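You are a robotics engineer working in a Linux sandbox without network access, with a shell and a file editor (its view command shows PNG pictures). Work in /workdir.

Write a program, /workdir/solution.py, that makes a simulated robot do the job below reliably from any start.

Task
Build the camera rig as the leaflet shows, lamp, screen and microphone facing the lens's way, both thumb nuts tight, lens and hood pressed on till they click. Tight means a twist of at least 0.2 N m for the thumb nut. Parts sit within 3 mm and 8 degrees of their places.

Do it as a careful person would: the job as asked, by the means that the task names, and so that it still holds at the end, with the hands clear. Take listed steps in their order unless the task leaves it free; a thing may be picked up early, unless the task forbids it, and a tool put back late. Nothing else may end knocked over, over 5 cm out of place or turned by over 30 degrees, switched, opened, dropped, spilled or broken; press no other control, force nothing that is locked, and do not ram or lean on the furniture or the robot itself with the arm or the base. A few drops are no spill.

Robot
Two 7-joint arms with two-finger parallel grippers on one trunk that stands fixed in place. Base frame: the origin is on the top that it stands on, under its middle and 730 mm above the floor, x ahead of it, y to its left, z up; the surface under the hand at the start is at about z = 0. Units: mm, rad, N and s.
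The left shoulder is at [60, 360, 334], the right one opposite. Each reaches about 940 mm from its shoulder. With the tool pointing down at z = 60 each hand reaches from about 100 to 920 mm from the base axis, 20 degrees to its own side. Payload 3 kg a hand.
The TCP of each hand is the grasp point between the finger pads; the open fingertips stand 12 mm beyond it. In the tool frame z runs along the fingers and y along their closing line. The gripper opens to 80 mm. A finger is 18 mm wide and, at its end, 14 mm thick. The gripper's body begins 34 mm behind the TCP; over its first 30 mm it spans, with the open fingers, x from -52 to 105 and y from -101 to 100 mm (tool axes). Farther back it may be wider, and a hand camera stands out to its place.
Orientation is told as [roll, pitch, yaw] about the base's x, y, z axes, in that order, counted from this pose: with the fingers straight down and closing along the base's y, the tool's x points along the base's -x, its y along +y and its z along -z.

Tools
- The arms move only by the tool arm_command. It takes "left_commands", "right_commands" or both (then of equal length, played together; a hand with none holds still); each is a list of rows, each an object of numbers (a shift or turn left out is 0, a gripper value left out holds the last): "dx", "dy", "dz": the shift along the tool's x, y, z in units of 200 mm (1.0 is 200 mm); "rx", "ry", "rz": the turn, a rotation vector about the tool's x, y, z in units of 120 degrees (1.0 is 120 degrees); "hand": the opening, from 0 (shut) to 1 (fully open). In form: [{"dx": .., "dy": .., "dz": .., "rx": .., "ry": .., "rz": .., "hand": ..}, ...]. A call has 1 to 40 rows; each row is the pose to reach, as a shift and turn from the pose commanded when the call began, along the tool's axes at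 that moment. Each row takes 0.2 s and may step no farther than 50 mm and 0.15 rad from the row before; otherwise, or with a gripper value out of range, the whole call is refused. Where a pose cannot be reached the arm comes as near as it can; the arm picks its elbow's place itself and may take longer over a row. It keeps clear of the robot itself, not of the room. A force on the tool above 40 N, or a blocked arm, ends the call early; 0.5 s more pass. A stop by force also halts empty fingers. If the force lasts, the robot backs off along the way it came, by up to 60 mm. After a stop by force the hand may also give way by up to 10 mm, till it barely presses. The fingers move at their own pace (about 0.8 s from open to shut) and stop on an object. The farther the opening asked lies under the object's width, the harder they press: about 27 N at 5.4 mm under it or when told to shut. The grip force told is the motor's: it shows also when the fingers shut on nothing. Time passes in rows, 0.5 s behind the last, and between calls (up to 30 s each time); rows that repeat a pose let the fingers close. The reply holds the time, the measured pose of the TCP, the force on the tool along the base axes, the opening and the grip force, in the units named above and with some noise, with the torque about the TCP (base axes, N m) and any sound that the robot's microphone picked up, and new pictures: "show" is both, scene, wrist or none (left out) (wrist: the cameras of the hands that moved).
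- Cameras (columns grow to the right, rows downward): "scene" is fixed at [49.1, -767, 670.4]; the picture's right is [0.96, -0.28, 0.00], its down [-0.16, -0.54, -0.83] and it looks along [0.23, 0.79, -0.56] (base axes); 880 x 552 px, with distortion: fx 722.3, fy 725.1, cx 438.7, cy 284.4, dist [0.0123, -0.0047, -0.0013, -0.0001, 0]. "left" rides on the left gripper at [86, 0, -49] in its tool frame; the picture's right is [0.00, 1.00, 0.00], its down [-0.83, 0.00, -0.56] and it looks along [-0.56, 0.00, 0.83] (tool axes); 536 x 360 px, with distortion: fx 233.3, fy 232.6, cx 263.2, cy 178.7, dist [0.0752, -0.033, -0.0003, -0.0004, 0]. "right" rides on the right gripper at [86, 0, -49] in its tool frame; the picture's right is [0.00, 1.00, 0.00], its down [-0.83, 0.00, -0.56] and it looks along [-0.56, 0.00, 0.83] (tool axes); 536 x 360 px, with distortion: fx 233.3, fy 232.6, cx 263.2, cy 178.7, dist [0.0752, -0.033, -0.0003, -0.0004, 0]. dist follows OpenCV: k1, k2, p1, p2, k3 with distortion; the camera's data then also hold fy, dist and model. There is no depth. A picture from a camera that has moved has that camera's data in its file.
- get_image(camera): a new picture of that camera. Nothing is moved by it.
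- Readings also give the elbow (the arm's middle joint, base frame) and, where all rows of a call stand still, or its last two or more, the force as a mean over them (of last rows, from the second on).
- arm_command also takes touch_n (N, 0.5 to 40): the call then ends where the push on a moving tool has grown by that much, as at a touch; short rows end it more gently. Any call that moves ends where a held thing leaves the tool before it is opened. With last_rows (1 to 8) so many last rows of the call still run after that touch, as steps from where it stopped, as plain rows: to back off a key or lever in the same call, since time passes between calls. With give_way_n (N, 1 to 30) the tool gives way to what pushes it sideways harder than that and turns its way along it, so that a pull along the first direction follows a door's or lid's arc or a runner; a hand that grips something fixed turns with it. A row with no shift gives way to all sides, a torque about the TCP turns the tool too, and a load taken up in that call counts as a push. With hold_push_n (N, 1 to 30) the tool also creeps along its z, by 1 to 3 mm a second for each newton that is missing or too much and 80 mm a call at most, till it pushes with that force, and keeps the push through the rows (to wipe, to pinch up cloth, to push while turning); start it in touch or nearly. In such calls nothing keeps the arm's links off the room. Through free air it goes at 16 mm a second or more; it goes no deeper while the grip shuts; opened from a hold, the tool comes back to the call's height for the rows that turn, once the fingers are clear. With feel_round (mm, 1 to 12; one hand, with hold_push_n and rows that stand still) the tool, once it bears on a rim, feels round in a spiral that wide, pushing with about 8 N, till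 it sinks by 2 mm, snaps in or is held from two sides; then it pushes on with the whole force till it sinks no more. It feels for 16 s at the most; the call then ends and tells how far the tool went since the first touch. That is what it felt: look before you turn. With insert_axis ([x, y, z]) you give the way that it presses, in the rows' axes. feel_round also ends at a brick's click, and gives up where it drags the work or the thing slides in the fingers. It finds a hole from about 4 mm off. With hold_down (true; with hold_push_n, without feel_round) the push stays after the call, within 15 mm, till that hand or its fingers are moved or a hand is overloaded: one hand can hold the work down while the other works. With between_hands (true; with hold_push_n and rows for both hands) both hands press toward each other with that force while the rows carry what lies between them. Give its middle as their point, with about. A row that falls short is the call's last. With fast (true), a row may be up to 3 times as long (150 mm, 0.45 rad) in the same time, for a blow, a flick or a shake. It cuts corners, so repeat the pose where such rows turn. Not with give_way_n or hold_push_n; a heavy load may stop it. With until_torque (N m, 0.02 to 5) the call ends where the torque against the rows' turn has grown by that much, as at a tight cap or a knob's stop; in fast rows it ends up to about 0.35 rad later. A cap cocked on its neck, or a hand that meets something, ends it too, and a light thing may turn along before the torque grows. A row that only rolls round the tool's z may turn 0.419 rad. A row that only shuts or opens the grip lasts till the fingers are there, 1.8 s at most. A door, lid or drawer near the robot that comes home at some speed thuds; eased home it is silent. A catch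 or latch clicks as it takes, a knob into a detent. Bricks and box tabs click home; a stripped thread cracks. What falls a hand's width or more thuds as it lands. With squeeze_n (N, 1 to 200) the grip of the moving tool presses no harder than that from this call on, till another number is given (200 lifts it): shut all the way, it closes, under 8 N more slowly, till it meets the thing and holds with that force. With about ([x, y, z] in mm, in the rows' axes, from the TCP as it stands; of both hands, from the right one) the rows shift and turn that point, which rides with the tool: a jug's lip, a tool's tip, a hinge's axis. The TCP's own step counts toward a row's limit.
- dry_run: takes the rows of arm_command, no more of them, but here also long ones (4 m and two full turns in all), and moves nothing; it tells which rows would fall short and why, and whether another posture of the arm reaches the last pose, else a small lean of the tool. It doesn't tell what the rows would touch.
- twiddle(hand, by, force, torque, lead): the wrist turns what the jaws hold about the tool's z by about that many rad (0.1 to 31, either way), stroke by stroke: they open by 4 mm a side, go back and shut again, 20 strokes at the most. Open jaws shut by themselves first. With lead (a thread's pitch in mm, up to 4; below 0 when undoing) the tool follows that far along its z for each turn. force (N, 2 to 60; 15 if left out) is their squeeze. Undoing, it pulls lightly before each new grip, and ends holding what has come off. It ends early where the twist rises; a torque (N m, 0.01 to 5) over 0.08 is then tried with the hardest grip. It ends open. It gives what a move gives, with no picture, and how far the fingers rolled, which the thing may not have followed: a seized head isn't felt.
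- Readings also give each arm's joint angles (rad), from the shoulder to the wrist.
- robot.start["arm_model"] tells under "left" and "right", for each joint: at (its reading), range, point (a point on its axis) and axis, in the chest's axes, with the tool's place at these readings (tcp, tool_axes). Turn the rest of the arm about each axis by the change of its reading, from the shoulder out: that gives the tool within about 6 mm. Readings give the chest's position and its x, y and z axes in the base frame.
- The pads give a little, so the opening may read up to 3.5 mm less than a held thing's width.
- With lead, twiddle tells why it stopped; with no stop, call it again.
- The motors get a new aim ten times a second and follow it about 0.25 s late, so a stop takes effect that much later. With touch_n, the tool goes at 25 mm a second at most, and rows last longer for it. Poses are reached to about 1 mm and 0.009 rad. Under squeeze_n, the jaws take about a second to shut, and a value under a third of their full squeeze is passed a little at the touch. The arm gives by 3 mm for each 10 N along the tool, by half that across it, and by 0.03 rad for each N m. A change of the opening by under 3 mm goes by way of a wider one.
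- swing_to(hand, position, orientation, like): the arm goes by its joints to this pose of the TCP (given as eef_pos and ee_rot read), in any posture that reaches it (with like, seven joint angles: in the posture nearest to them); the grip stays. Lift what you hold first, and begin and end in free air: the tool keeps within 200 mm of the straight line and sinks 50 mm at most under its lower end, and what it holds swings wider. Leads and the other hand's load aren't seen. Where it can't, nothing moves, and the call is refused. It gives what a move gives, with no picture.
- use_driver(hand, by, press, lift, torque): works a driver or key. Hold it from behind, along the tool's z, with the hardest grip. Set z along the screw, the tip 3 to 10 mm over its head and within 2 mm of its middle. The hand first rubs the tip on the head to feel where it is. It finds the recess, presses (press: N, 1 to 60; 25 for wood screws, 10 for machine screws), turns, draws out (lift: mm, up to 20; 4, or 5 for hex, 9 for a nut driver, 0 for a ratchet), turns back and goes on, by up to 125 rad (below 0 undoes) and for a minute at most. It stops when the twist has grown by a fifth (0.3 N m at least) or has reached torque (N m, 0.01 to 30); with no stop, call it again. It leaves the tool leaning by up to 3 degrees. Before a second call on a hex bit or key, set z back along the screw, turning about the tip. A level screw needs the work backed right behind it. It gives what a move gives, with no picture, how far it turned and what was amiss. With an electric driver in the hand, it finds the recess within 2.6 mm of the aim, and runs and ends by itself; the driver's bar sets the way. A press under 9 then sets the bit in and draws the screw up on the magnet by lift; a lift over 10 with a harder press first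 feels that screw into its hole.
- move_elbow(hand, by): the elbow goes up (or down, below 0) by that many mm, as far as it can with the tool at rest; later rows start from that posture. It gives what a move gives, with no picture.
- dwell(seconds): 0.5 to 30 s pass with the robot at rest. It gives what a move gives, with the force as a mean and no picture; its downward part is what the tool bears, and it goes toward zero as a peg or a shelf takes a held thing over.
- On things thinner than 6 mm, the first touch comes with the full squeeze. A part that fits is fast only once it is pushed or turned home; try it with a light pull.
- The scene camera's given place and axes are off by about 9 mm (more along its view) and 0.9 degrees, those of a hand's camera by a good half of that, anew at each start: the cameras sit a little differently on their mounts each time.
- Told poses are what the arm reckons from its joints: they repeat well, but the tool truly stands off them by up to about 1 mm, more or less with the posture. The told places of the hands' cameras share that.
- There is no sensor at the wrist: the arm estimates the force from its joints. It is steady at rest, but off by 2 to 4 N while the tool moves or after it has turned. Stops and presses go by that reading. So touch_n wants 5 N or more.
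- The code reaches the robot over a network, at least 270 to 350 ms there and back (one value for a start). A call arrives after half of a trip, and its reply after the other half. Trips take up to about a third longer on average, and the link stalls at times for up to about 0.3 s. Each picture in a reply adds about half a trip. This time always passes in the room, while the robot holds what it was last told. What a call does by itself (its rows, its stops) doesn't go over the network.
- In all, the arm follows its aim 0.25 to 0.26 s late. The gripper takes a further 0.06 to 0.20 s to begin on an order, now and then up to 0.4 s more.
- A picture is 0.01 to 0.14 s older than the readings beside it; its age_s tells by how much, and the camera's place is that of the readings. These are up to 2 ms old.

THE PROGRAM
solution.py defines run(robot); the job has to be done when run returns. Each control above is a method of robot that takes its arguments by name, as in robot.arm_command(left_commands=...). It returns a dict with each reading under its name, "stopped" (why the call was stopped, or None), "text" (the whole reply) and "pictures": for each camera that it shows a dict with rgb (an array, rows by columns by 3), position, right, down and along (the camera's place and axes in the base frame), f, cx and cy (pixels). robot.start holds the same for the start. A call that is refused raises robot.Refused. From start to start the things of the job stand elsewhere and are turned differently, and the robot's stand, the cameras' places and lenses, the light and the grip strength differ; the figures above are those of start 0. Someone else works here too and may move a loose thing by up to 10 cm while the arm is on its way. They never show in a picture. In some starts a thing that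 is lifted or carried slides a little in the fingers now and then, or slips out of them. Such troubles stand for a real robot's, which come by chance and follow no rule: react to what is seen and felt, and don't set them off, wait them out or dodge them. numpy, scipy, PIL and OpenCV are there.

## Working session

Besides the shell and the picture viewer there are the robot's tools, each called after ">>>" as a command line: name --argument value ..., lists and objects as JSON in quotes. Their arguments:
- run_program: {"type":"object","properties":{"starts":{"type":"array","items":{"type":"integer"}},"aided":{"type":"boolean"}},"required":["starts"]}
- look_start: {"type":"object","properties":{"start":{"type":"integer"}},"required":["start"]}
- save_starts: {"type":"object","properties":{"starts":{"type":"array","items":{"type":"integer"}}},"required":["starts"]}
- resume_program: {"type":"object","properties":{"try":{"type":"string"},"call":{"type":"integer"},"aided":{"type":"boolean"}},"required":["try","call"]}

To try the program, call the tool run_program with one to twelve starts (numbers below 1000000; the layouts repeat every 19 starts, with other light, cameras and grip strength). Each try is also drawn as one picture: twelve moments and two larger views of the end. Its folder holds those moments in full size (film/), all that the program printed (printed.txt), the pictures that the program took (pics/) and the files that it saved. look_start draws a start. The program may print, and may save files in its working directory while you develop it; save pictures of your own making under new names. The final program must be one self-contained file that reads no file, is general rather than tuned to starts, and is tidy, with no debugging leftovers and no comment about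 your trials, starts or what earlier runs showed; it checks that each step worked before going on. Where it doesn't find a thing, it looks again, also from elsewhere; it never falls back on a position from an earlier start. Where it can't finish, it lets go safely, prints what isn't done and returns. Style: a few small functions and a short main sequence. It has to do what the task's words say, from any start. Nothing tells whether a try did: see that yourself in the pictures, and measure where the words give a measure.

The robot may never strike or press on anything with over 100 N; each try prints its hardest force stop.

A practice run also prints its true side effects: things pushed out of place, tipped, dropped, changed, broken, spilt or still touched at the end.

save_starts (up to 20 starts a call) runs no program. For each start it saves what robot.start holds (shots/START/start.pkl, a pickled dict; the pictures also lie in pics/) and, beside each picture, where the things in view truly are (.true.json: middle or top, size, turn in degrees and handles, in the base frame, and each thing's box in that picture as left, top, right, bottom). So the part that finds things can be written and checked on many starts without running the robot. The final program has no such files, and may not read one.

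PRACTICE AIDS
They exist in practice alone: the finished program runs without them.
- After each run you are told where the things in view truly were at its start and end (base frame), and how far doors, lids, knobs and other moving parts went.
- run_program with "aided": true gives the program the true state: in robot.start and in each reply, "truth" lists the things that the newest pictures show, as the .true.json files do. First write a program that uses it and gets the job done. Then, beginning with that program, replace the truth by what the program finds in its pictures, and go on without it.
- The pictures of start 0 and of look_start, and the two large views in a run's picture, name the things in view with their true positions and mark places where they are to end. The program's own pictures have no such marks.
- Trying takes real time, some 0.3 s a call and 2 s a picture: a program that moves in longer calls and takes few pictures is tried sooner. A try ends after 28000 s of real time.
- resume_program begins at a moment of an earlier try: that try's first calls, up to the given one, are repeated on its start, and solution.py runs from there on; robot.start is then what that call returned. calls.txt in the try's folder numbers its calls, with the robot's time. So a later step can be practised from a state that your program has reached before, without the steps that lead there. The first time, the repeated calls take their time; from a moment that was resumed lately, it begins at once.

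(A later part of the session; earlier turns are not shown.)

```bash
cd /workdir; n=$(grep -n "===== pick shock" runs/029_start45/calls.log | head -1 | cut -d: -f1); tail -n +$n runs/029_start45/calls.log | grep -n "#\|heard" | cut -c1-190 | head -90
```

```text
1:      # ===== pick shock mount left w24 tilt 12 cost 0.7
7:      # close-up shock mount [1.2] [ 0.06 -0.91 -0.43]
10:      # opening 23.80 24
15:      # grip 1 [0.75, 0.68, 0.62, 0.52] [ 0.4  -0.05  0.09]
16:      # rig [0.67 0.   0.7  0.   0.   0.54 0.86 0.69 0.7  0.   0.   0.87 0.91 0.49] base [-0.8  0.4  0.2  0.  -0.   0.2] mount [-0.1 -0.4  0.2 -0.   0.   0. ] [-0.5  0.  -0.1 -0.   0.   0
20:      # rig [0.63 0.   0.79 0.06 0.   0.45 0.84 0.   0.66 0.   0.   0.88 0.9  0.47] base [-0.1  0.1  0.1  0.1  0.  -0. ] mount [-0.1 -0.2  0.2  0.   0.1  0. ] [-0.2  0.  -0.  -0.   0.   0
21:      # off [-0.2 -0.1 -0.3  0.1 -0.1 -0.2]
24:      # push 7 [ 0.5  0.   7.2 -0.  -0.1 -0. ]  
26:      # push 3 [ 0.4  0.6  3.5 -0.  -0.2 -0. ]  
28:      # push -9 [ 0.4 -0.  -0.5 -0.  -0.1  0.1] TOUCH 
32:      # rig [0.65 0.   0.79 0.   0.   0.63 0.87 0.8  0.72 0.83 0.   0.   0.86 0.9 ] base [ 0.  -0.5  0.1  0.  -0.  -0. ] mount [-0.  -0.1  0.2  0.   0.1  0. ]
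33:      # seated shock mount 0.99 0.73 0.31 [-0.1  0.3 -0.2  0.1  0.1  0.5]
34:      # rig [0.65 0.   0.79 0.   0.   0.63 0.87 0.79 0.72 0.83 0.   0.   0.86 0.9 ] base [ 0.  -0.   0.1  0.  -0.   0. ] mount [-0.  -0.1  0.2  0.   0.1  0. ]
35:      # ===== pick lamp left w22 tilt 12 cost 0.8
41:      # close-up lamp [1.2] [ 0.25 -0.57  1.12]
44:      # opening 21.60 22
51:      # grip 1 [0.87, 0.82] [0.11 0.02 0.47]
52:      # rig [0.66 0.   0.87 0.   0.   0.58 0.82 0.   0.76 0.88 0.   0.   0.87 0.9  0.57] base [ 0.   0.5 -0.1  0.   0.  -0.2] mount [-0.2  0.  -0.1  0.   0.1  0. ] [ 0.   0.  -0.2  0.2 -0
56:      # rig [0.61 0.   0.85 0.   0.   0.45 0.79 0.   0.71 0.86 0.   0.   0.89 0.89 0.56] base [-0.3 -0.1  0.   0.   0.   0. ] mount [-0.2 -0.   0.1  0.   0.   0. ] [0.  0.  0.  0.1 0.1 0.
57:      # off [ 0.3  0.2 -0.4 -0.1  0.1 -0.1]
60:      # push 7 [-0.2 -0.4  9.7 -0.   0.2 -0.2]  
62:      # felt [-0.4  0.1 -0.2  0.1  0.6 -0.4] stopped in row 2 (left hand): it sank and bears again, or is held from two sides; the commanded pose is now the measured one 
64:      # push -9 [-0.5  0.2 -0.2  0.2  0.6 -0.3] TOUCH 
68:      # rig [0.68 0.   0.85 0.   0.   0.68 0.79 0.72 0.7  0.92 0.79 0.   0.   0.88 0.9 ] base [ 0.2 -0.1  0.   0.   0.   0.1] mount [-0.  -0.   0.1  0.   0.1  0. ]
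69:      # seated lamp 1.03 0.74 0.74 [-0.2 -0.3 -0.4 -0.2  0.2  0.5]
70:      # rig [0.68 0.   0.85 0.   0.   0.68 0.79 0.72 0.7  0.92 0.8  0.   0.   0.88 0.9 ] base [ 0. -0.  0.  0.  0.  0.] mount [ 0.  -0.   0.1  0.   0.1  0. ]
71:      # ===== pick microphone left w19 tilt 12 cost 0.9
76:      # close-up microphone [1.1] [-0.01  0.21 -0.14]
79:      # opening 17.60 19
87:      # grip 1 [1.02, 0.96] [ 0.55 -0.55  0.63]
91:      # grip 2 [1.01, 0.96] [ 0.5  -0.55  0.5 ]
92:      # rig [0.75 0.26 0.78 0.52 0.81 0.74 0.78 0.83 0.59 0.77 0.56 0.12 0.33 0.8  0.83 0.75] base [-0.4  0.8  0.   0.  -0.  -0. ] mount [-0.6 -0.1  0.2  0.1  0.1 -0.1] [ 0.3  0.  -0.2 -1
96:      # rig [0.76 0.   0.8  0.52 0.67 0.71 0.82 0.77 0.48 0.   0.59 0.   0.   0.87 0.83 0.75] base [ 0.5 -0.6  0.2  0.  -0.1  0.1] mount [-0.5 -0.1  0.   0.   0.1  0.1] [-0.   0.   0.  -0
97:      # off [-0.6  0.3 -0.1 -0.1  0.2  0.1]
100:      # push 7 [ 0.  -0.4  9.3 -0.2  0.3  0. ]  
102:      # push 3 [ 0.1 -0.2  1.  -0.1  0.2  0.1]  
104:      # push -9 [-0.1  0.5 -1.2 -0.4  0.4 -0. ] TOUCH 
108:      # rig [0.75 0.   0.71 0.3  0.07 0.81 0.82 0.78 0.6  0.   0.57 0.   0.   0.89 0.78 0.82] base [-0.7  0.4 -0.1  0.  -0.  -0. ] mount [-0.   0.1 -0.1  0.   0.1  0. ]
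109:      # seated microphone 0.97 0.66 0.54 [ 0.  -0.1 -0.6  0.1  0.   0.1]
110:      # rig [0.75 0.   0.71 0.3  0.07 0.81 0.82 0.78 0.6  0.   0.57 0.   0.   0.89 0.78 0.82] base [-0.   0.  -0.1  0.  -0.  -0. ] mount [-0.   0.1 -0.1  0.   0.1  0. ]
111:      # ===== pick filter right w3 tilt 24 cost 0.5
117:      # close-up filter [0.96] [-1.46 -1.74  0.15]
120:      # opening 1.90 3
127:      # grip 1 [0.65, 0.59, 0.53, 0.46] [-0.31 -0.03  0.23]
133:      # grip 2 [1.38, 1.32] [-0.3   0.04 -0.07]
134:      # rig [0.71 0.24 0.88 0.7  0.75 0.88 0.69 0.87 0.5  0.7  0.78 0.1  0.51 0.88 0.62 0.9  0.87] base [ 1.6 -0.6 -0.2 -0.   0.   0. ] mount [ 0.3  0.  -0.3 -0.   0.1  0. ] [ 0.3  0.  -
138:      # rig [0.7  0.   0.86 0.   0.   0.82 0.68 0.89 0.84 0.   0.84 0.   0.   0.87 0.68 0.9  0.41] base [ 0.4 -0.   0.1 -0.  -0.   0. ] mount [-0.4  0.3  0.4 -0.   0.   0. ] [ 0.   0.   
139:      # off [-0.4  0.  -0.5  0.   0.1  0.2]
142:      # push 27 [-0.6 -0.  26.8  0.   0.2  0.3]  
144:      # push 3 [-0.2  0.2  3.1  0.   0.2  0.3]  
146:      # push -9 [0.2 0.3 0.4 0.1 0.1 0.2] TOUCH 
150:      # rig [0.71 0.   0.87 0.   0.   0.83 0.63 0.85 0.81 0.77 0.82 0.69 0.   0.   0.89 0.69 0.9 ] base [ 0.2  0.4  0.1 -0.   0.   0.2] mount [-0.  -0.   0.2 -0.1  0.   0. ]
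151:      # seated filter 0.69 0.64 0.53 [-0.2  0.  -0.  -0.  -0.   0.3]
152:      # rig [0.71 0.   0.87 0.   0.   0.83 0.64 0.85 0.81 0.77 0.82 0.69 0.   0.   0.89 0.69 0.9 ] base [ 0.   0.   0.1 -0.   0.   0. ] mount [ 0.  -0.   0.2 -0.1  0.   0. ]
153:      # ===== pick windscreen left w29.2 tilt -12 cost 0.7
161:      # close-up windscreen [0.9] [0.58 0.01 0.  ]
164:      # opening 29.30 29.20
171:      # grip 1 [0.65, 0.65, 0.48, 0.51] [-0.65  1.39 -1.48]
172:      # rig [0.64 0.   0.89 0.26 0.49 0.04 0.46 0.77 0.45 0.67 0.6  0.8  0.15 0.22 0.76 0.81 0.69 0.42] base [ 0.5 -1.   0.4  0.  -0.  -0.3] mount [-0.3  0.1  0.3 -0.1 -0.1  0. ] [-0.3 -
176:      # rig [0.64 0.25 0.88 0.   0.32 0.   0.   0.75 0.45 0.7  0.52 0.66 0.24 0.25 0.75 0.78 0.59 0.42] base [-1.1 -0.5  0.   0.  -0.   0.2] mount [-0.4  0.1 -0.  -0.  -0.1  0. ] [-0.   
177:      # off [ 0.8  0.7 -0.4 -0.1 -0.   0.2]
180:      # push 25 [-1.   0.7 26.5  0.1  0.1  0.2]  
182:      # push 3 [-2.7  2.3 23.   0.3  0.1  0.3] TOUCH 
184:      # push -9 [-4.3  3.1  6.   0.2 -0.4  0.5] TOUCH 
187:      # grip 1 [0.75, 0.66, 0.58, 0.57] [ 0.04 -0.15  0.26]
193:      # grip 2 [0.8, 0.76, 0.67, 0.7] [ 0.09 -0.23  0.32]
194:      # rig [0.73 0.17 0.91 0.6  0.22 0.75 0.82 0.74 0.54 0.8  0.61 0.67 0.1  0.26 0.76 0.73 0.87 0.51] base [-0.1  0.4  0.1  0.  -0.   0.2] mount [-0.4 -0.   0.2  0.  -0.1 -0. ] [ 0.3 -
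198:      # rig [0.61 0.11 0.88 0.   0.14 0.   0.   0.74 0.45 0.73 0.47 0.66 0.18 0.24 0.72 0.78 0.6  0.41] base [-0.2 -0.1 -0.   0.  -0.  -0.2] mount [-0.3 -0.2 -0.  -0.1 -0.1 -0. ] [-0.  0
199:      # off [ 1.6 -1.2 -0.5  0.2  0.5 -0.3]
202:      # rig [0.59 0.11 0.88 0.   0.14 0.   0.   0.73 0.45 0.74 0.48 0.66 0.17 0.25 0.72 0.78 0.59 0.42] base [ 0.2  0.   0.1  0.  -0.   0. ] mount [-0.3 -0.2  0.1 -0.1 -0.1 -0. ] [-0.  0
203:      # off [ 1.5 -1.2 -0.4  0.2  0.5 -0.4]
206:      # push 25 [ 1.1 -1.1 25.3  0.1  0.5 -0.4]  
208:      # push 3 [ 0.1 -0.9 20.3  0.3  0.5 -0.4] TOUCH 
209:535 t1307 arm_command {'left_commands': 30, 'touch_n': 12} -> [ 425.6 -119.8  158.5] F[ 0.1 -1.9 -1.7] M[ 0.16 -0.04  0.14] o29.2 g43.5  {'heard': 'thud'}
210:      # push -9 [ 1.6 -1.1 -9.7  0.2  0.5 -0.4]  thud
213:      # grip 1 [0.7, 0.62, 0.57, 0.57] [ 0.06 -0.13  0.22]
219:      # grip 2 [0.75, 0.7, 0.57, 0.57] [ 0.19 -0.28  0.25]
220:      # rig [0.71 0.17 0.93 0.59 0.37 0.74 0.84 0.74 0.54 0.29 0.61 0.69 0.17 0.28 0.78 0.32 0.85 0.46] base [ 0.2 -0.1 -0.   0.  -0.   0.1] mount [-0.4 -0.2  0.4 -0.  -0.1 -0. ] [ 0.2  
223:      # rig [0.65 0.1  0.89 0.   0.14 0.   0.   0.74 0.47 0.14 0.47 0.69 0.21 0.26 0.74 0.36 0.61 0.39] base [-0.2  0.2  0.1  0.1 -0.  -0. ] mount [-0.4 -0.3  0.1 -0.1 -0.1 -0. ] [-0.  0
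224:      # off [ 1.3 -0.8 -0.   0.7 -0.7  0. ]
227:      # push 25 [ 1.3 -0.5 25.  -0.4  0.1  0. ]  
229:      # push 3 [ 1.1  0.1  3.4 -0.3  0.   0.1]  
231:      # push -9 [ 2.2  0.1 -9.6 -0.2  0.  -0. ]  
234:      # grip 1 [0.69, 0.61, 0.5, 0.5] [ 0.12 -0.01  0.11]
240:      # grip 2 [0.75, 0.68, 0.61, 0.58] [ 0.15 -0.06  0.15]
241:      # rig [0.7  0.17 0.93 0.59 0.41 0.74 0.83 0.73 0.55 0.33 0.62 0.69 0.14 0.32 0.79 0.32 0.85 0.48] base [ 0.2 -0.2  0.1  0.  -0.   0.1] mount [-0.4 -0.2  0.4 -0.  -0.1 -0.1] [ 0.2 -
245:      # rig [0.65 0.12 0.91 0.   0.1  0.   0.   0.74 0.44 0.16 0.47 0.7  0.14 0.2  0.74 0.36 0.64 0.45] base [ 0.4  0.   0.3  0.  -0.  -0.1] mount [-0.4 -0.2  0.3 -0.1 -0.2  0. ] [-0. -0
246:      # off [ 1.8  0.  -0.5 -0.6 -0.   0.1]
249:      # rig [0.63 0.11 0.91 0.   0.05 0.   0.   0.74 0.44 0.15 0.48 0.7  0.14 0.21 0.73 0.37 0.65 0.43] base [-0.   0.1  0.2  0.1 -0.  -0. ] mount [-0.3 -0.2  0.2 -0.1 -0.2  0. ] [-0.  0
250:      # off [ 1.9  0.1 -0.6 -0.9  0.3  0.2]
```

```bash
cd /workdir; for f in runs/02[5-79]_start*/calls.log; do n=$(grep -n "===== pick windscreen" $f | tail -1 | cut -d: -f1); [ -n "$n" ] && [ $f != runs/029_start45/calls.log ] && echo "$(echo $f | cut -d/ -f2) $(tail -n +$n $f | awk '/pick monitor/{exit} {print}' | grep "=====\|# push\|# felt\|# grip\|seated" | sed 's/^ *# //; s/===== pick windscreen//; s/\[ */[/g; s/  */ /g' | cut -c1-52 | tr '\n' '|')"; done; echo; echo "stops in the middle push:"; for f in runs/02[5-79]_start*/calls.log; do awk -v F=$f '/===== pick/{p=$4" "$5} /# push 3 .*TOUCH/{if(last!~/push/||1){s=$0; getline; while($0!~/#/) getline; print substr(F,6,11),p,s,"=>",$0}}' $f; done | sed 's/  */ /g' | cut -c1-170
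```

```text
025_start23  left w29.2 tilt 36 cost 0.6|grip 1 [0.57, 0.51, 0.44, 0.43] [-0.1 0.05 -0.16]|grip 2 [0.67, 0.62, 0.56, 0.56] [0.46 -0.26 -0.18]|push 25 [0.3 0.3 24.6 -0. 0. -0. ] |push 3 [-0. -0.1 3.2 -0. 0. -0. ] |push -9 [0.3 -1.4 -3.4 -0. 0.5 -0.1] TOUCH |seated windscreen 0.94 0.47 0.43 [-0.1 -0.5 -0.5 0.1|
025_start25  left w29.2 tilt -12 cost 0.5|grip 1 [0.62, 0.5, 0.46, 0.53] [0.12 0.24 -0.17]|grip 2 [0.79, 0.74, 0.67, 0.66] [0.03 0.34 -0.18]|push 25 [-0.8 -0.4 25.5 -0.1 -0. 0.1] |push 3 [-0.1 0.1 2.5 -0.1 -0. 0.1] |push -9 [-0.9 -0.7 -2.2 0.1 -0.1 0.1] TOUCH |seated windscreen 0.47 0.25 0.19 [0.3 -0.3 -0.2 -0.1|
025_start27  left w29.2 tilt -12 cost 0.7|grip 1 [0.69, 0.67, 0.62, 0.6] [0.21 0.08 0.05]|push 25 [0. 0. 25. 0.2 -0.1 0.1] |push 3 [0.2 -0. 2.5 0.2 -0.1 0.1] |push -9 [-1.1 0. -5.1 0.5 -0.3 0.2] |seated windscreen 0.60 0.31 0.20 [0.1 -0.2 -0.2 -0. |
025_start38  left w29.2 tilt -12 cost 0.7|grip 1 [0.73, 0.69, 0.64, 0.62] [0.63 0.52 -0.07]|push 25 [0.3 0.4 25.2 -0.1 -0. 0. ] |push 3 [0.4 0.4 3. 0. 0. 0.1] |push -9 [-0.3 -1. -3.5 0.1 -0.4 -0.1] TOUCH |seated windscreen 0.57 0.27 0.08 [0.3 -0.4 -0. -0. -|
025_start43  left w29.2 tilt -12 cost 0.7|grip 1 [0.69, 0.54, 0.46, 0.45] [0.57 0.33 0.13]|push 25 [0.6 -0.1 25.7 -0.1 -0.1 0. ] |push 3 [0.6 -0.5 1.8 -0.1 -0.1 0. ] |push -9 [-0.1 -0.8 -4.7 0.2 -0.4 0.1] |seated windscreen 0.63 0.35 0.16 [0.2 -0.4 -0.2 -0. |
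026_start27  left w29.2 tilt -12 cost 0.7|grip 1 [0.7, 0.63, 0.56, 0.57] [0.36 0.17 0.01]|push 25 [0.2 -0.3 24.4 0.2 0.1 0.1] |push 3 [-0.3 -0.3 3.1 0.3 0.1 0.1] |push -9 [-1.3 -0.1 -2.4 0.5 -0.2 0. ] TOUCH |seated windscreen 0.59 0.34 0.21 [0.1 -0.3 0. 0. 0.1|
026_start28  left w29.2 tilt 12 cost 0.6|grip 1 [0.72, 0.68, 0.58, 0.57] [-0.27 0.5 -0.32]|push 25 [0.2 -0.1 25.1 -0.1 -0. -0.2] |push 3 [0. -0.7 11.9 -0.2 -0. -0.1] TOUCH |push -9 [0.3 -1.4 4. -0.1 -0. -0.2] TOUCH thud|seated windscreen 0.28 0.12 0.14 [-1.1 0.6 0.2 -0.1 |seated windscreen 0.21 0.08 0.06 [0.1 0.9 1.3 -0.1 0|
026_start31  right w29.2 tilt 48 cost 3.6|grip 1 [0.72, 0.68, 0.68, 0.68] [0.18 0.03 -0.02]|push 25 [0.3 -0.3 25.8 0.1 -0.2 -0. ] |push 3 [0.3 -0.3 23.1 0.1 -0.2 -0. ] TOUCH |push -9 [0.9 0.6 -3.4 0.2 0.4 -0.1] |seated windscreen 0.83 0.36 0.34 [-0.1 -0.4 -0. 0.1 |
026_start4  left w29.2 tilt -0 cost 0.5|===== pick shock mount left w24 tilt -0 cost 0.7|grip 1 [0.55, 0.44, 0.34, 0.35] [0.72 0.18 0.04]|grip 2 [0.52, 0.43, 0.37, 0.37] [0.3 0.51 0.24]|
027_start40  right w29.2 tilt 48 cost 0.9|grip 1 [0.77, 0.7, 0.58, 0.74] [0.18 0.38 -0.06]|push 25 [-0.4 0. 25.2 0.1 -0.1 0. ] |push 3 [-0. -0.4 2.5 0. 0. 0. ] |push -9 [0.9 0.1 -1.5 0.1 0.1 0.1] TOUCH |seated windscreen 0.75 0.55 0.42 [-0. -0.4 -0. 0.1 -|
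027_start48  right w29.2 tilt 12 cost 0.6|grip 1 [0.78, 0.72, 0.66, 0.65] [-0.17 0.63 -0.19]|push 25 [-0.1 -0.2 25.3 -0. -0.2 -0. ] |push 3 [0.7 -0.4 2.9 -0. -0.2 -0. ] |push -9 [0.3 -1.4 -1.8 -0. -0.2 -0. ] TOUCH |seated windscreen 0.68 0.34 0.26 [-0.1 -0.4 -0.1 0.1|
027_start51  left w29.2 tilt -0 cost 0.6|grip 1 [0.69, 0.62, 0.57, 0.61] [0.24 0.05 0.03]|push 25 [-0.3 -0.2 24.7 0. -0.2 -0.3] |push 3 [-0.5 -0.1 3.3 0. -0.2 -0.3] |push -9 [-1.4 -0.8 -2.9 0.1 -0.2 0. ] TOUCH |seated windscreen 0.55 0.26 0.21 [0.1 -0.4 0. -0. 0.|
027_start52  right w29.2 tilt 24 cost 0.6|grip 1 [0.72, 0.68, 0.62, 0.68] [-0.22 0.91 -0.4 ]|push 25 [0.1 -0.2 25.4 -0.1 0.2 -0.2] |push 3 [-0.4 -0.2 2.7 -0.1 0.1 -0.2] |push -9 [0.6 1. -0.8 -0.5 0.2 -0.2] TOUCH |seated windscreen 0.66 0.34 0.26 [-0. -0.1 0.1 -0. 0|
027_start54  right w29.2 tilt -0 cost 0.6|grip 1 [0.77, 0.7, 0.69, 0.7] [-0.15 0.47 -0.02]|push 25 [0. 0.6 25.3 0. -0.1 -0. ] |push 3 [0.1 -0.2 2.8 0. -0.1 -0. ] |push -9 [0.2 1.4 -1.5 -0. 0.1 -0.2] TOUCH |seated windscreen 0.77 0.20 0.16 [0.2 -0.5 -0.6 0. 0|
027_start55  left w29.2 tilt -12 cost 0.6|grip 1 [0.85, 0.77] [0.03 0.05 -0.03]|push 25 [0.2 0.2 25. 0.2 0.1 0. ] |push 3 [-0.2 -0.4 3.2 0.2 0.1 -0.1] |push -9 [-0.5 -0.5 -2.6 0.3 -0.5 -0.2] TOUCH |seated windscreen 0.68 0.32 0.18 [0. -0.3 0.1 -0. 0.|
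027_start56  right w29.2 tilt -0 cost 0.3|grip 1 [0.6, 0.56, 0.5, 0.51] [0.11 0.07 -0.07]|grip 2 [0.93, 0.88] [-0.01 0.11 0.41]|push 25 [0.1 -0.1 24.6 -0.2 0.1 0.1] |push 3 [0.7 -0.3 3.4 -0.2 0.1 0.1] |push -9 [0.3 -1. -1.8 -0.1 -0.1 0.1] TOUCH |seated windscreen 0.60 0.27 0.29 [0.1 -0.2 0.1 -0. 0|
029_start39  left w29.2 tilt -24 cost 0.8|grip 1 [0.83, 0.82, 0.78, 0.77] [-0.03 0.5 -0.19]|push 25 [0.2 0.2 25. 0.2 0.2 0.1] |push 3 [-0.4 0. 2.6 0.1 0.1 0.1] |push -9 [-0.3 0.5 -1. 0.2 -0.1 -0. ] TOUCH |seated windscreen 0.56 0.25 0.11 [0.1 0.1 0.1 -0. -0|
029_start41  left w29.2 tilt -0 cost 0.4|grip 1 [0.65, 0.6, 0.56, 0.56] [0.01 0.03 0.07]|push 25 [-0.5 -0. 24.5 0.3 0.1 -0. ] |push 3 [0.6 0.3 3.1 0.3 0.1 -0. ] |push -9 [-0.8 -0.7 -2. 0.3 0.1 -0. ] TOUCH |seated windscreen 0.68 0.28 0.31 [0.1 -0.6 -0.1 0.1 |
029_start42  left w29.2 tilt 12 cost 0.7|grip 1 [0.74, 0.72, 0.6, 0.61] [-0.05 0.29 -0.13]|push 25 [-0.3 -0.2 25.8 0. 0. -0.1] |push 3 [0. -0.4 2.7 0. 0. -0.1] |push -9 [0.7 0.8 -0.7 0. 0. 0. ] TOUCH |seated windscreen 0.86 0.31 0.26 [0.2 -0.5 -0.4 0. 0|
029_start50  right w29.2 tilt 48 cost 3.7|grip 1 [0.73, 0.71, 0.63, 0.9] [-0.7 4.64 19.56]|grip 2 [0.84, 0.78, 0.71, 0.73] [-0.12 0.66 -0.04]|push 25 [-0.1 0.3 24.8 0.3 0.1 -0.1] |push 3 [0.1 0.4 2.8 0.3 0.1 -0.1] |push -9 [1. 0.7 -2.2 0.2 0.7 -0.1] TOUCH |seated windscreen 0.80 0.57 0.39 [-0.1 -0.4 -0.1 0. |
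029_start57  left w29.2 tilt -12 cost 0.7|grip 1 [0.79, 0.69, 0.6, 0.61] [0.33 -0.1 0.23]|push 25 [0.1 0.1 25.4 0.1 0. 0.2] |push 3 [0.1 -0.2 3.1 0.1 0. 0.2] |push -9 [-0.4 -1.4 -2.7 0.5 -0.4 0.2] TOUCH |seated windscreen 0.65 0.27 0.15 [0.3 -0.6 0. -0.1 -|

stops in the middle push:
025_start23 side grip # push 3 [ 0.1 -0. 99.7 -0.1 0.3 -0.1] TOUCH => # push -9 [ 0.7 0.1 0.4 -0. 0.2 -0. ] TOUCH 
025_start25 side grip # push 3 [ 0.4 -0.1 99.2 0.1 -0.1 0. ] TOUCH => # push -9 [ 0.5 0.1 99.2 -0. -0.1 0.1] TOUCH 
025_start25 side grip # push 3 [-0. 0.3 99. 0.1 0.2 -0.1] TOUCH => # push -9 [ 0.4 0.4 99. 0.1 0.2 -0.1] TOUCH 
025_start25 side grip # push 3 [ 0.1 -0.2 98.6 -0.2 -0.3 -0.1] TOUCH => # push -9 [ 0.2 0.4 0.2 -0.3 -0.3 -0.1] TOUCH 
025_start26 side grip # push 3 [-0.7 0.1 99.6 -0.2 0.3 0.2] TOUCH => # push -9 [-0. 0.1 0.6 -0.2 0. -0.1] TOUCH 
025_start26 hood left # push 3 [ 0.7 -0.7 5.6 -0.5 -0.1 -0.2] TOUCH => # felt [ 1.3 -0.6 -0.8 -0.4 0.3 -0.1] stopped in row 2 (left hand): it sank and bears again, or is 
025_start27 side grip # push 3 [ 0.4 -0.1 98.5 0.1 -0.1 0.2] TOUCH => # push -9 [ 0.4 0. -0.1 0.1 -0.1 0.2] TOUCH 
025_start27 bridge bar # push 3 [ 0.3 -0.2 8. -0.1 -0.3 0.2] TOUCH => # push -9 [ 0.8 0.3 -0.2 -0. -0.3 0.2] TOUCH 
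025_start31 bridge bar # push 3 [-0.2 0. 7.6 0.3 0.3 -0.1] TOUCH => # push -9 [ 0.1 0. 6. 0.1 0.1 -0.1] TOUCH 
025_start31 bridge bar # push 3 [-0.5 -0. 8.4 -0.2 -0. -0.1] TOUCH => # push -9 [-0.1 -0. 6.2 -0.2 -0. -0.1] TOUCH 
025_start31 bridge bar # push 3 [-0.6 0.5 8.2 0.1 0.4 0.1] TOUCH => # push -9 [-0.5 -0.1 -0. 0.1 0.3 0.1] TOUCH 
025_start38 side grip # push 3 [ 0.2 0.6 99.9 -0.1 -0.1 0.2] TOUCH => # push -9 [ 0.3 0.4 99.9 -0.1 -0.1 0.2] TOUCH 
025_start38 side grip # push 3 [-0.2 0.2 99.6 0.2 0.3 -0.1] TOUCH => # push -9 [-0.3 0.2 0.9 0.2 0.2 -0.1] TOUCH 
025_start43 bridge bar # push 3 [-0.3 0.3 7.8 0.1 -0. 0.2] TOUCH => # push -9 [-0.2 0.1 7.8 0.2 -0.1 0.1] TOUCH 
026_start27 side grip # push 3 [ 0.8 -0.1 99.7 0. -0.2 0.2] TOUCH => # push -9 [ 1. -0.1 99.7 -0.1 -0.3 0.2] TOUCH 
026_start27 side grip # push 3 [ 0. -0.2 99. 0. 0.2 -0.4] TOUCH => # push -9 [-0.3 0.5 0.2 0.1 0.3 -0.4] TOUCH 
026_start28 side grip # push 3 [ 0.2 1. 100. 0.2 -0.2 -0. ] TOUCH => # push -9 [ 0.5 0.3 1. -0.2 -0.1 0.1] TOUCH 
026_start28 bridge bar # push 3 [-0.5 -0.2 8.4 -0.1 0.1 -0.3] TOUCH => # push -9 [-0.5 -0.1 8.4 -0.1 0.1 -0.3] TOUCH 
026_start28 windscreen left # push 3 [ 0. -0.7 11.9 -0.2 -0. -0.1] TOUCH => # push -9 [ 0.3 -1.4 4. -0.1 -0. -0.2] TOUCH thud
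026_start31 side grip # push 3 [ 0.4 -0.2 99.5 -0. -0.1 -0.1] TOUCH => # push -9 [ 0.1 0.6 0.7 -0. -0.1 -0.1] TOUCH 
026_start31 bridge bar # push 3 [-0.2 0.1 8.9 0. 0.2 -0.1] TOUCH => # push -9 [-0.4 0.2 0.9 0. 0. -0.1] TOUCH 
026_start31 windscreen right # push 3 [ 0.3 -0.3 23.1 0.1 -0.2 -0. ] TOUCH => # push -9 [ 0.9 0.6 -3.4 0.2 0.4 -0.1] 
027_start40 side grip # push 3 [ 0.5 -0.3 99.9 -0.2 -0.2 0.2] TOUCH => # push -9 [ 0.9 -0.7 99.8 -0.3 -0.1 0.2] TOUCH 
027_start40 side grip # push 3 [-0.4 0.5 99.9 0.2 0.1 -0.4] TOUCH => # push -9 [-0.3 0.5 99.9 0.1 0.1 -0.4] TOUCH 
027_start48 release plate # push 3 [ 0.7 -0.1 6. 0.2 0.2 0.1] TOUCH => # felt [ 0.6 -0.1 0.4 -0.7 0.2 0.5] stopped in row 2 (left hand): it sank and bears again, or is he
027_start48 side grip # push 3 [-0.2 0.2 99.6 -0.2 0.2 -0. ] TOUCH => # push -9 [ 0.3 -0. 1. -0.2 0.2 -0. ] TOUCH 
027_start48 hood right # push 3 [-0.7 -0.1 7.1 -0.1 -0.1 -0.1] TOUCH => # felt [-1. 0.2 1.1 -0.1 -0.2 -0.2] stopped in row 2 (right hand): it sank and bears again, or is 
027_start51 side grip # push 3 [ 0.1 -0.2 99.4 -0. 0. -0.2] TOUCH => # push -9 [ 0.9 -0.2 99.3 -0.1 0.2 -0.2] TOUCH 
027_start51 side grip # push 3 [ 0.2 0.2 98.9 0. 0.1 0.1] TOUCH => # push -9 [ 0.7 -0. 98.8 0.1 0. 0.1] TOUCH 
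027_start52 side grip # push 3 [ -0.3 0. 100. -0.2 -0. -0.2] TOUCH => # push -9 [-0.4 0.5 1.1 -0.2 -0. -0.2] TOUCH 
027_start54 bridge bar # push 3 [-0.1 0.3 8.1 0.1 0.2 0.2] TOUCH => # push -9 [-0.2 0.3 8.1 0.1 0.1 0.2] TOUCH 
027_start55 bridge bar # push 3 [ 0.4 -0.2 5.1 0.2 -0.5 -0. ] TOUCH => # push -9 [ 0.2 -0.1 4.7 0.3 0. 0.1] TOUCH 
027_start55 bridge bar # push 3 [-0.3 -0.1 7.8 -0.2 -0.2 -0.1] TOUCH => # push -9 [ 0. 0. 0.1 -0.2 0.1 -0.1] TOUCH 
027_start56 release plate # push 3 [-0.4 0. 5.6 0.2 -0.1 0.1] TOUCH => # felt [ 0. 0.5 0.6 -0.6 0. 0. ] stopped in row 2 (left hand): it sank and bears again, or is held 
027_start56 side grip # push 3 [ 0.2 0.6 99.2 0.1 0. -0.1] TOUCH => # push -9 [ 0.3 0.7 99.2 0.1 0. -0.2] TOUCH 
027_start56 side grip # push 3 [ 0.8 0.1 99.4 -0.1 -0.3 0.2] TOUCH => # push -9 [ 0.6 0.3 99.4 -0.1 -0.1 0.2] TOUCH 
027_start56 side grip # push 3 [ 0.3 -0.5 99.7 -0.2 -0.1 0.1] TOUCH => # push -9 [ 0.5 -0.3 99.8 -0.3 0.1 0.1] TOUCH 
029_start39 release plate # push 3 [-0.3 -0. 5.8 -0.1 -0.1 -0.1] TOUCH => # felt [ 0.8 0.2 -0.1 0.5 -0. -0. ] stopped in row 2 (left hand): it sank and bears again, or is
029_start39 side grip # push 3 [ 0. -0.5 99.7 0. 0.2 -0.1] TOUCH => # push -9 [ 0.3 -0.3 99.7 0. 0.2 -0.1] TOUCH 
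029_start41 side grip # push 3 [ 0.5 0. 99.6 0.1 -0. -0. ] TOUCH => # push -9 [ 0.8 -0.1 99.5 0. -0. -0.1] TOUCH 
029_start41 side grip # push 3 [-0.3 0.1 99.6 0.1 0.2 -0.1] TOUCH => # push -9 [-0.3 0.4 99.6 0. -0.2 -0. ] TOUCH 
029_start41 side grip # push 3 [-0.5 0.5 99.7 0.1 0.3 -0. ] TOUCH => # push -9 [-0.4 0.6 99.7 0.3 0.1 -0. ] TOUCH 
029_start41 side grip # push 3 [ -0.2 0.1 100. 0.1 -0. -0.1] TOUCH => # push -9 [ 0.1 -0.1 100.1 -0.3 0.2 -0. ] TOUCH 
029_start41 side grip # push 3 [-0.2 0.5 99.8 0.2 0. -0.1] TOUCH => # push -9 [-0.7 0. 0.6 0.1 -0. -0. ] TOUCH 
029_start41 side grip # push 3 [ 0. 0.4 99.2 -0. -0. 0.1] TOUCH => # push -9 [-0.1 0.5 99.2 -0.2 0.2 0.1] TOUCH 
029_start41 side grip # push 3 [ 0.2 -0.5 98.8 0.5 -0.1 -0. ] TOUCH => # push -9 [ 0.4 0. 0.2 0.4 -0. -0. ] TOUCH 
029_start42 side grip # push 3 [-0.2 -0.4 99.8 0.1 0.1 0.1] TOUCH => # push -9 [-0.2 -0.5 99.8 0.1 0.1 0.1] TOUCH 
029_start42 side grip # push 3 [-0. -0. 99.6 0. 0.2 0.1] TOUCH => # push -9 [0.8 0.2 0.6 0. 0.2 0.1] TOUCH 
029_start42 side grip # push 3 [ 0.4 0.4 98.6 -0. -0.2 -0. ] TOUCH => # push -9 [ 0.1 0.2 0.3 -0. -0.2 -0. ] TOUCH 
029_start45 side grip # push 3 [-0.5 0.2 99.8 -0.1 0. -0.1] TOUCH => # push -9 [ 0. 0.7 1.1 -0.1 0.2 -0.1] TOUCH 
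029_start45 side grip # push 3 [ -0.5 0.7 100.2 0.3 -0. -0. ] TOUCH => # push -9 [-0.9 0.8 1.6 0.1 0.1 -0.1] TOUCH 
029_start45 windscreen left # push 3 [-2.7 2.3 23. 0.3 0.1 0.3] TOUCH => # push -9 [-4.3 3.1 6. 0.2 -0.4 0.5] TOUCH 
029_start45 windscreen left # push 3 [ 0.1 -0.9 20.3 0.3 0.5 -0.4] TOUCH => # push -9 [ 1.6 -1.1 -9.7 0.2 0.5 -0.4] thud
029_start50 side grip # push 3 [ 0.3 -0.5 99.4 -0.1 -0.2 0.2] TOUCH => # push -9 [ 0.7 -0.3 0.7 -0.1 -0.2 0.2] TOUCH 
029_start50 bridge bar # push 3 [-0.2 0.1 5.4 0.1 -0.4 -0. ] TOUCH => # push -9 [-0.3 0. 5.4 -0.2 -0.2 -0.1] TOUCH 
029_start50 bridge bar # push 3 [-0.1 0.2 5.2 0.2 -0.1 0. ] TOUCH => # push -9 [-0.5 0.2 5.1 0.2 -0.1 0. ] TOUCH 
029_start57 bridge bar # push 3 [-0.4 -0.7 7.4 0.1 0. 0.2] TOUCH => # push -9 [-0.3 -0.6 7.4 0.1 0. 0.2] TOUCH 
```

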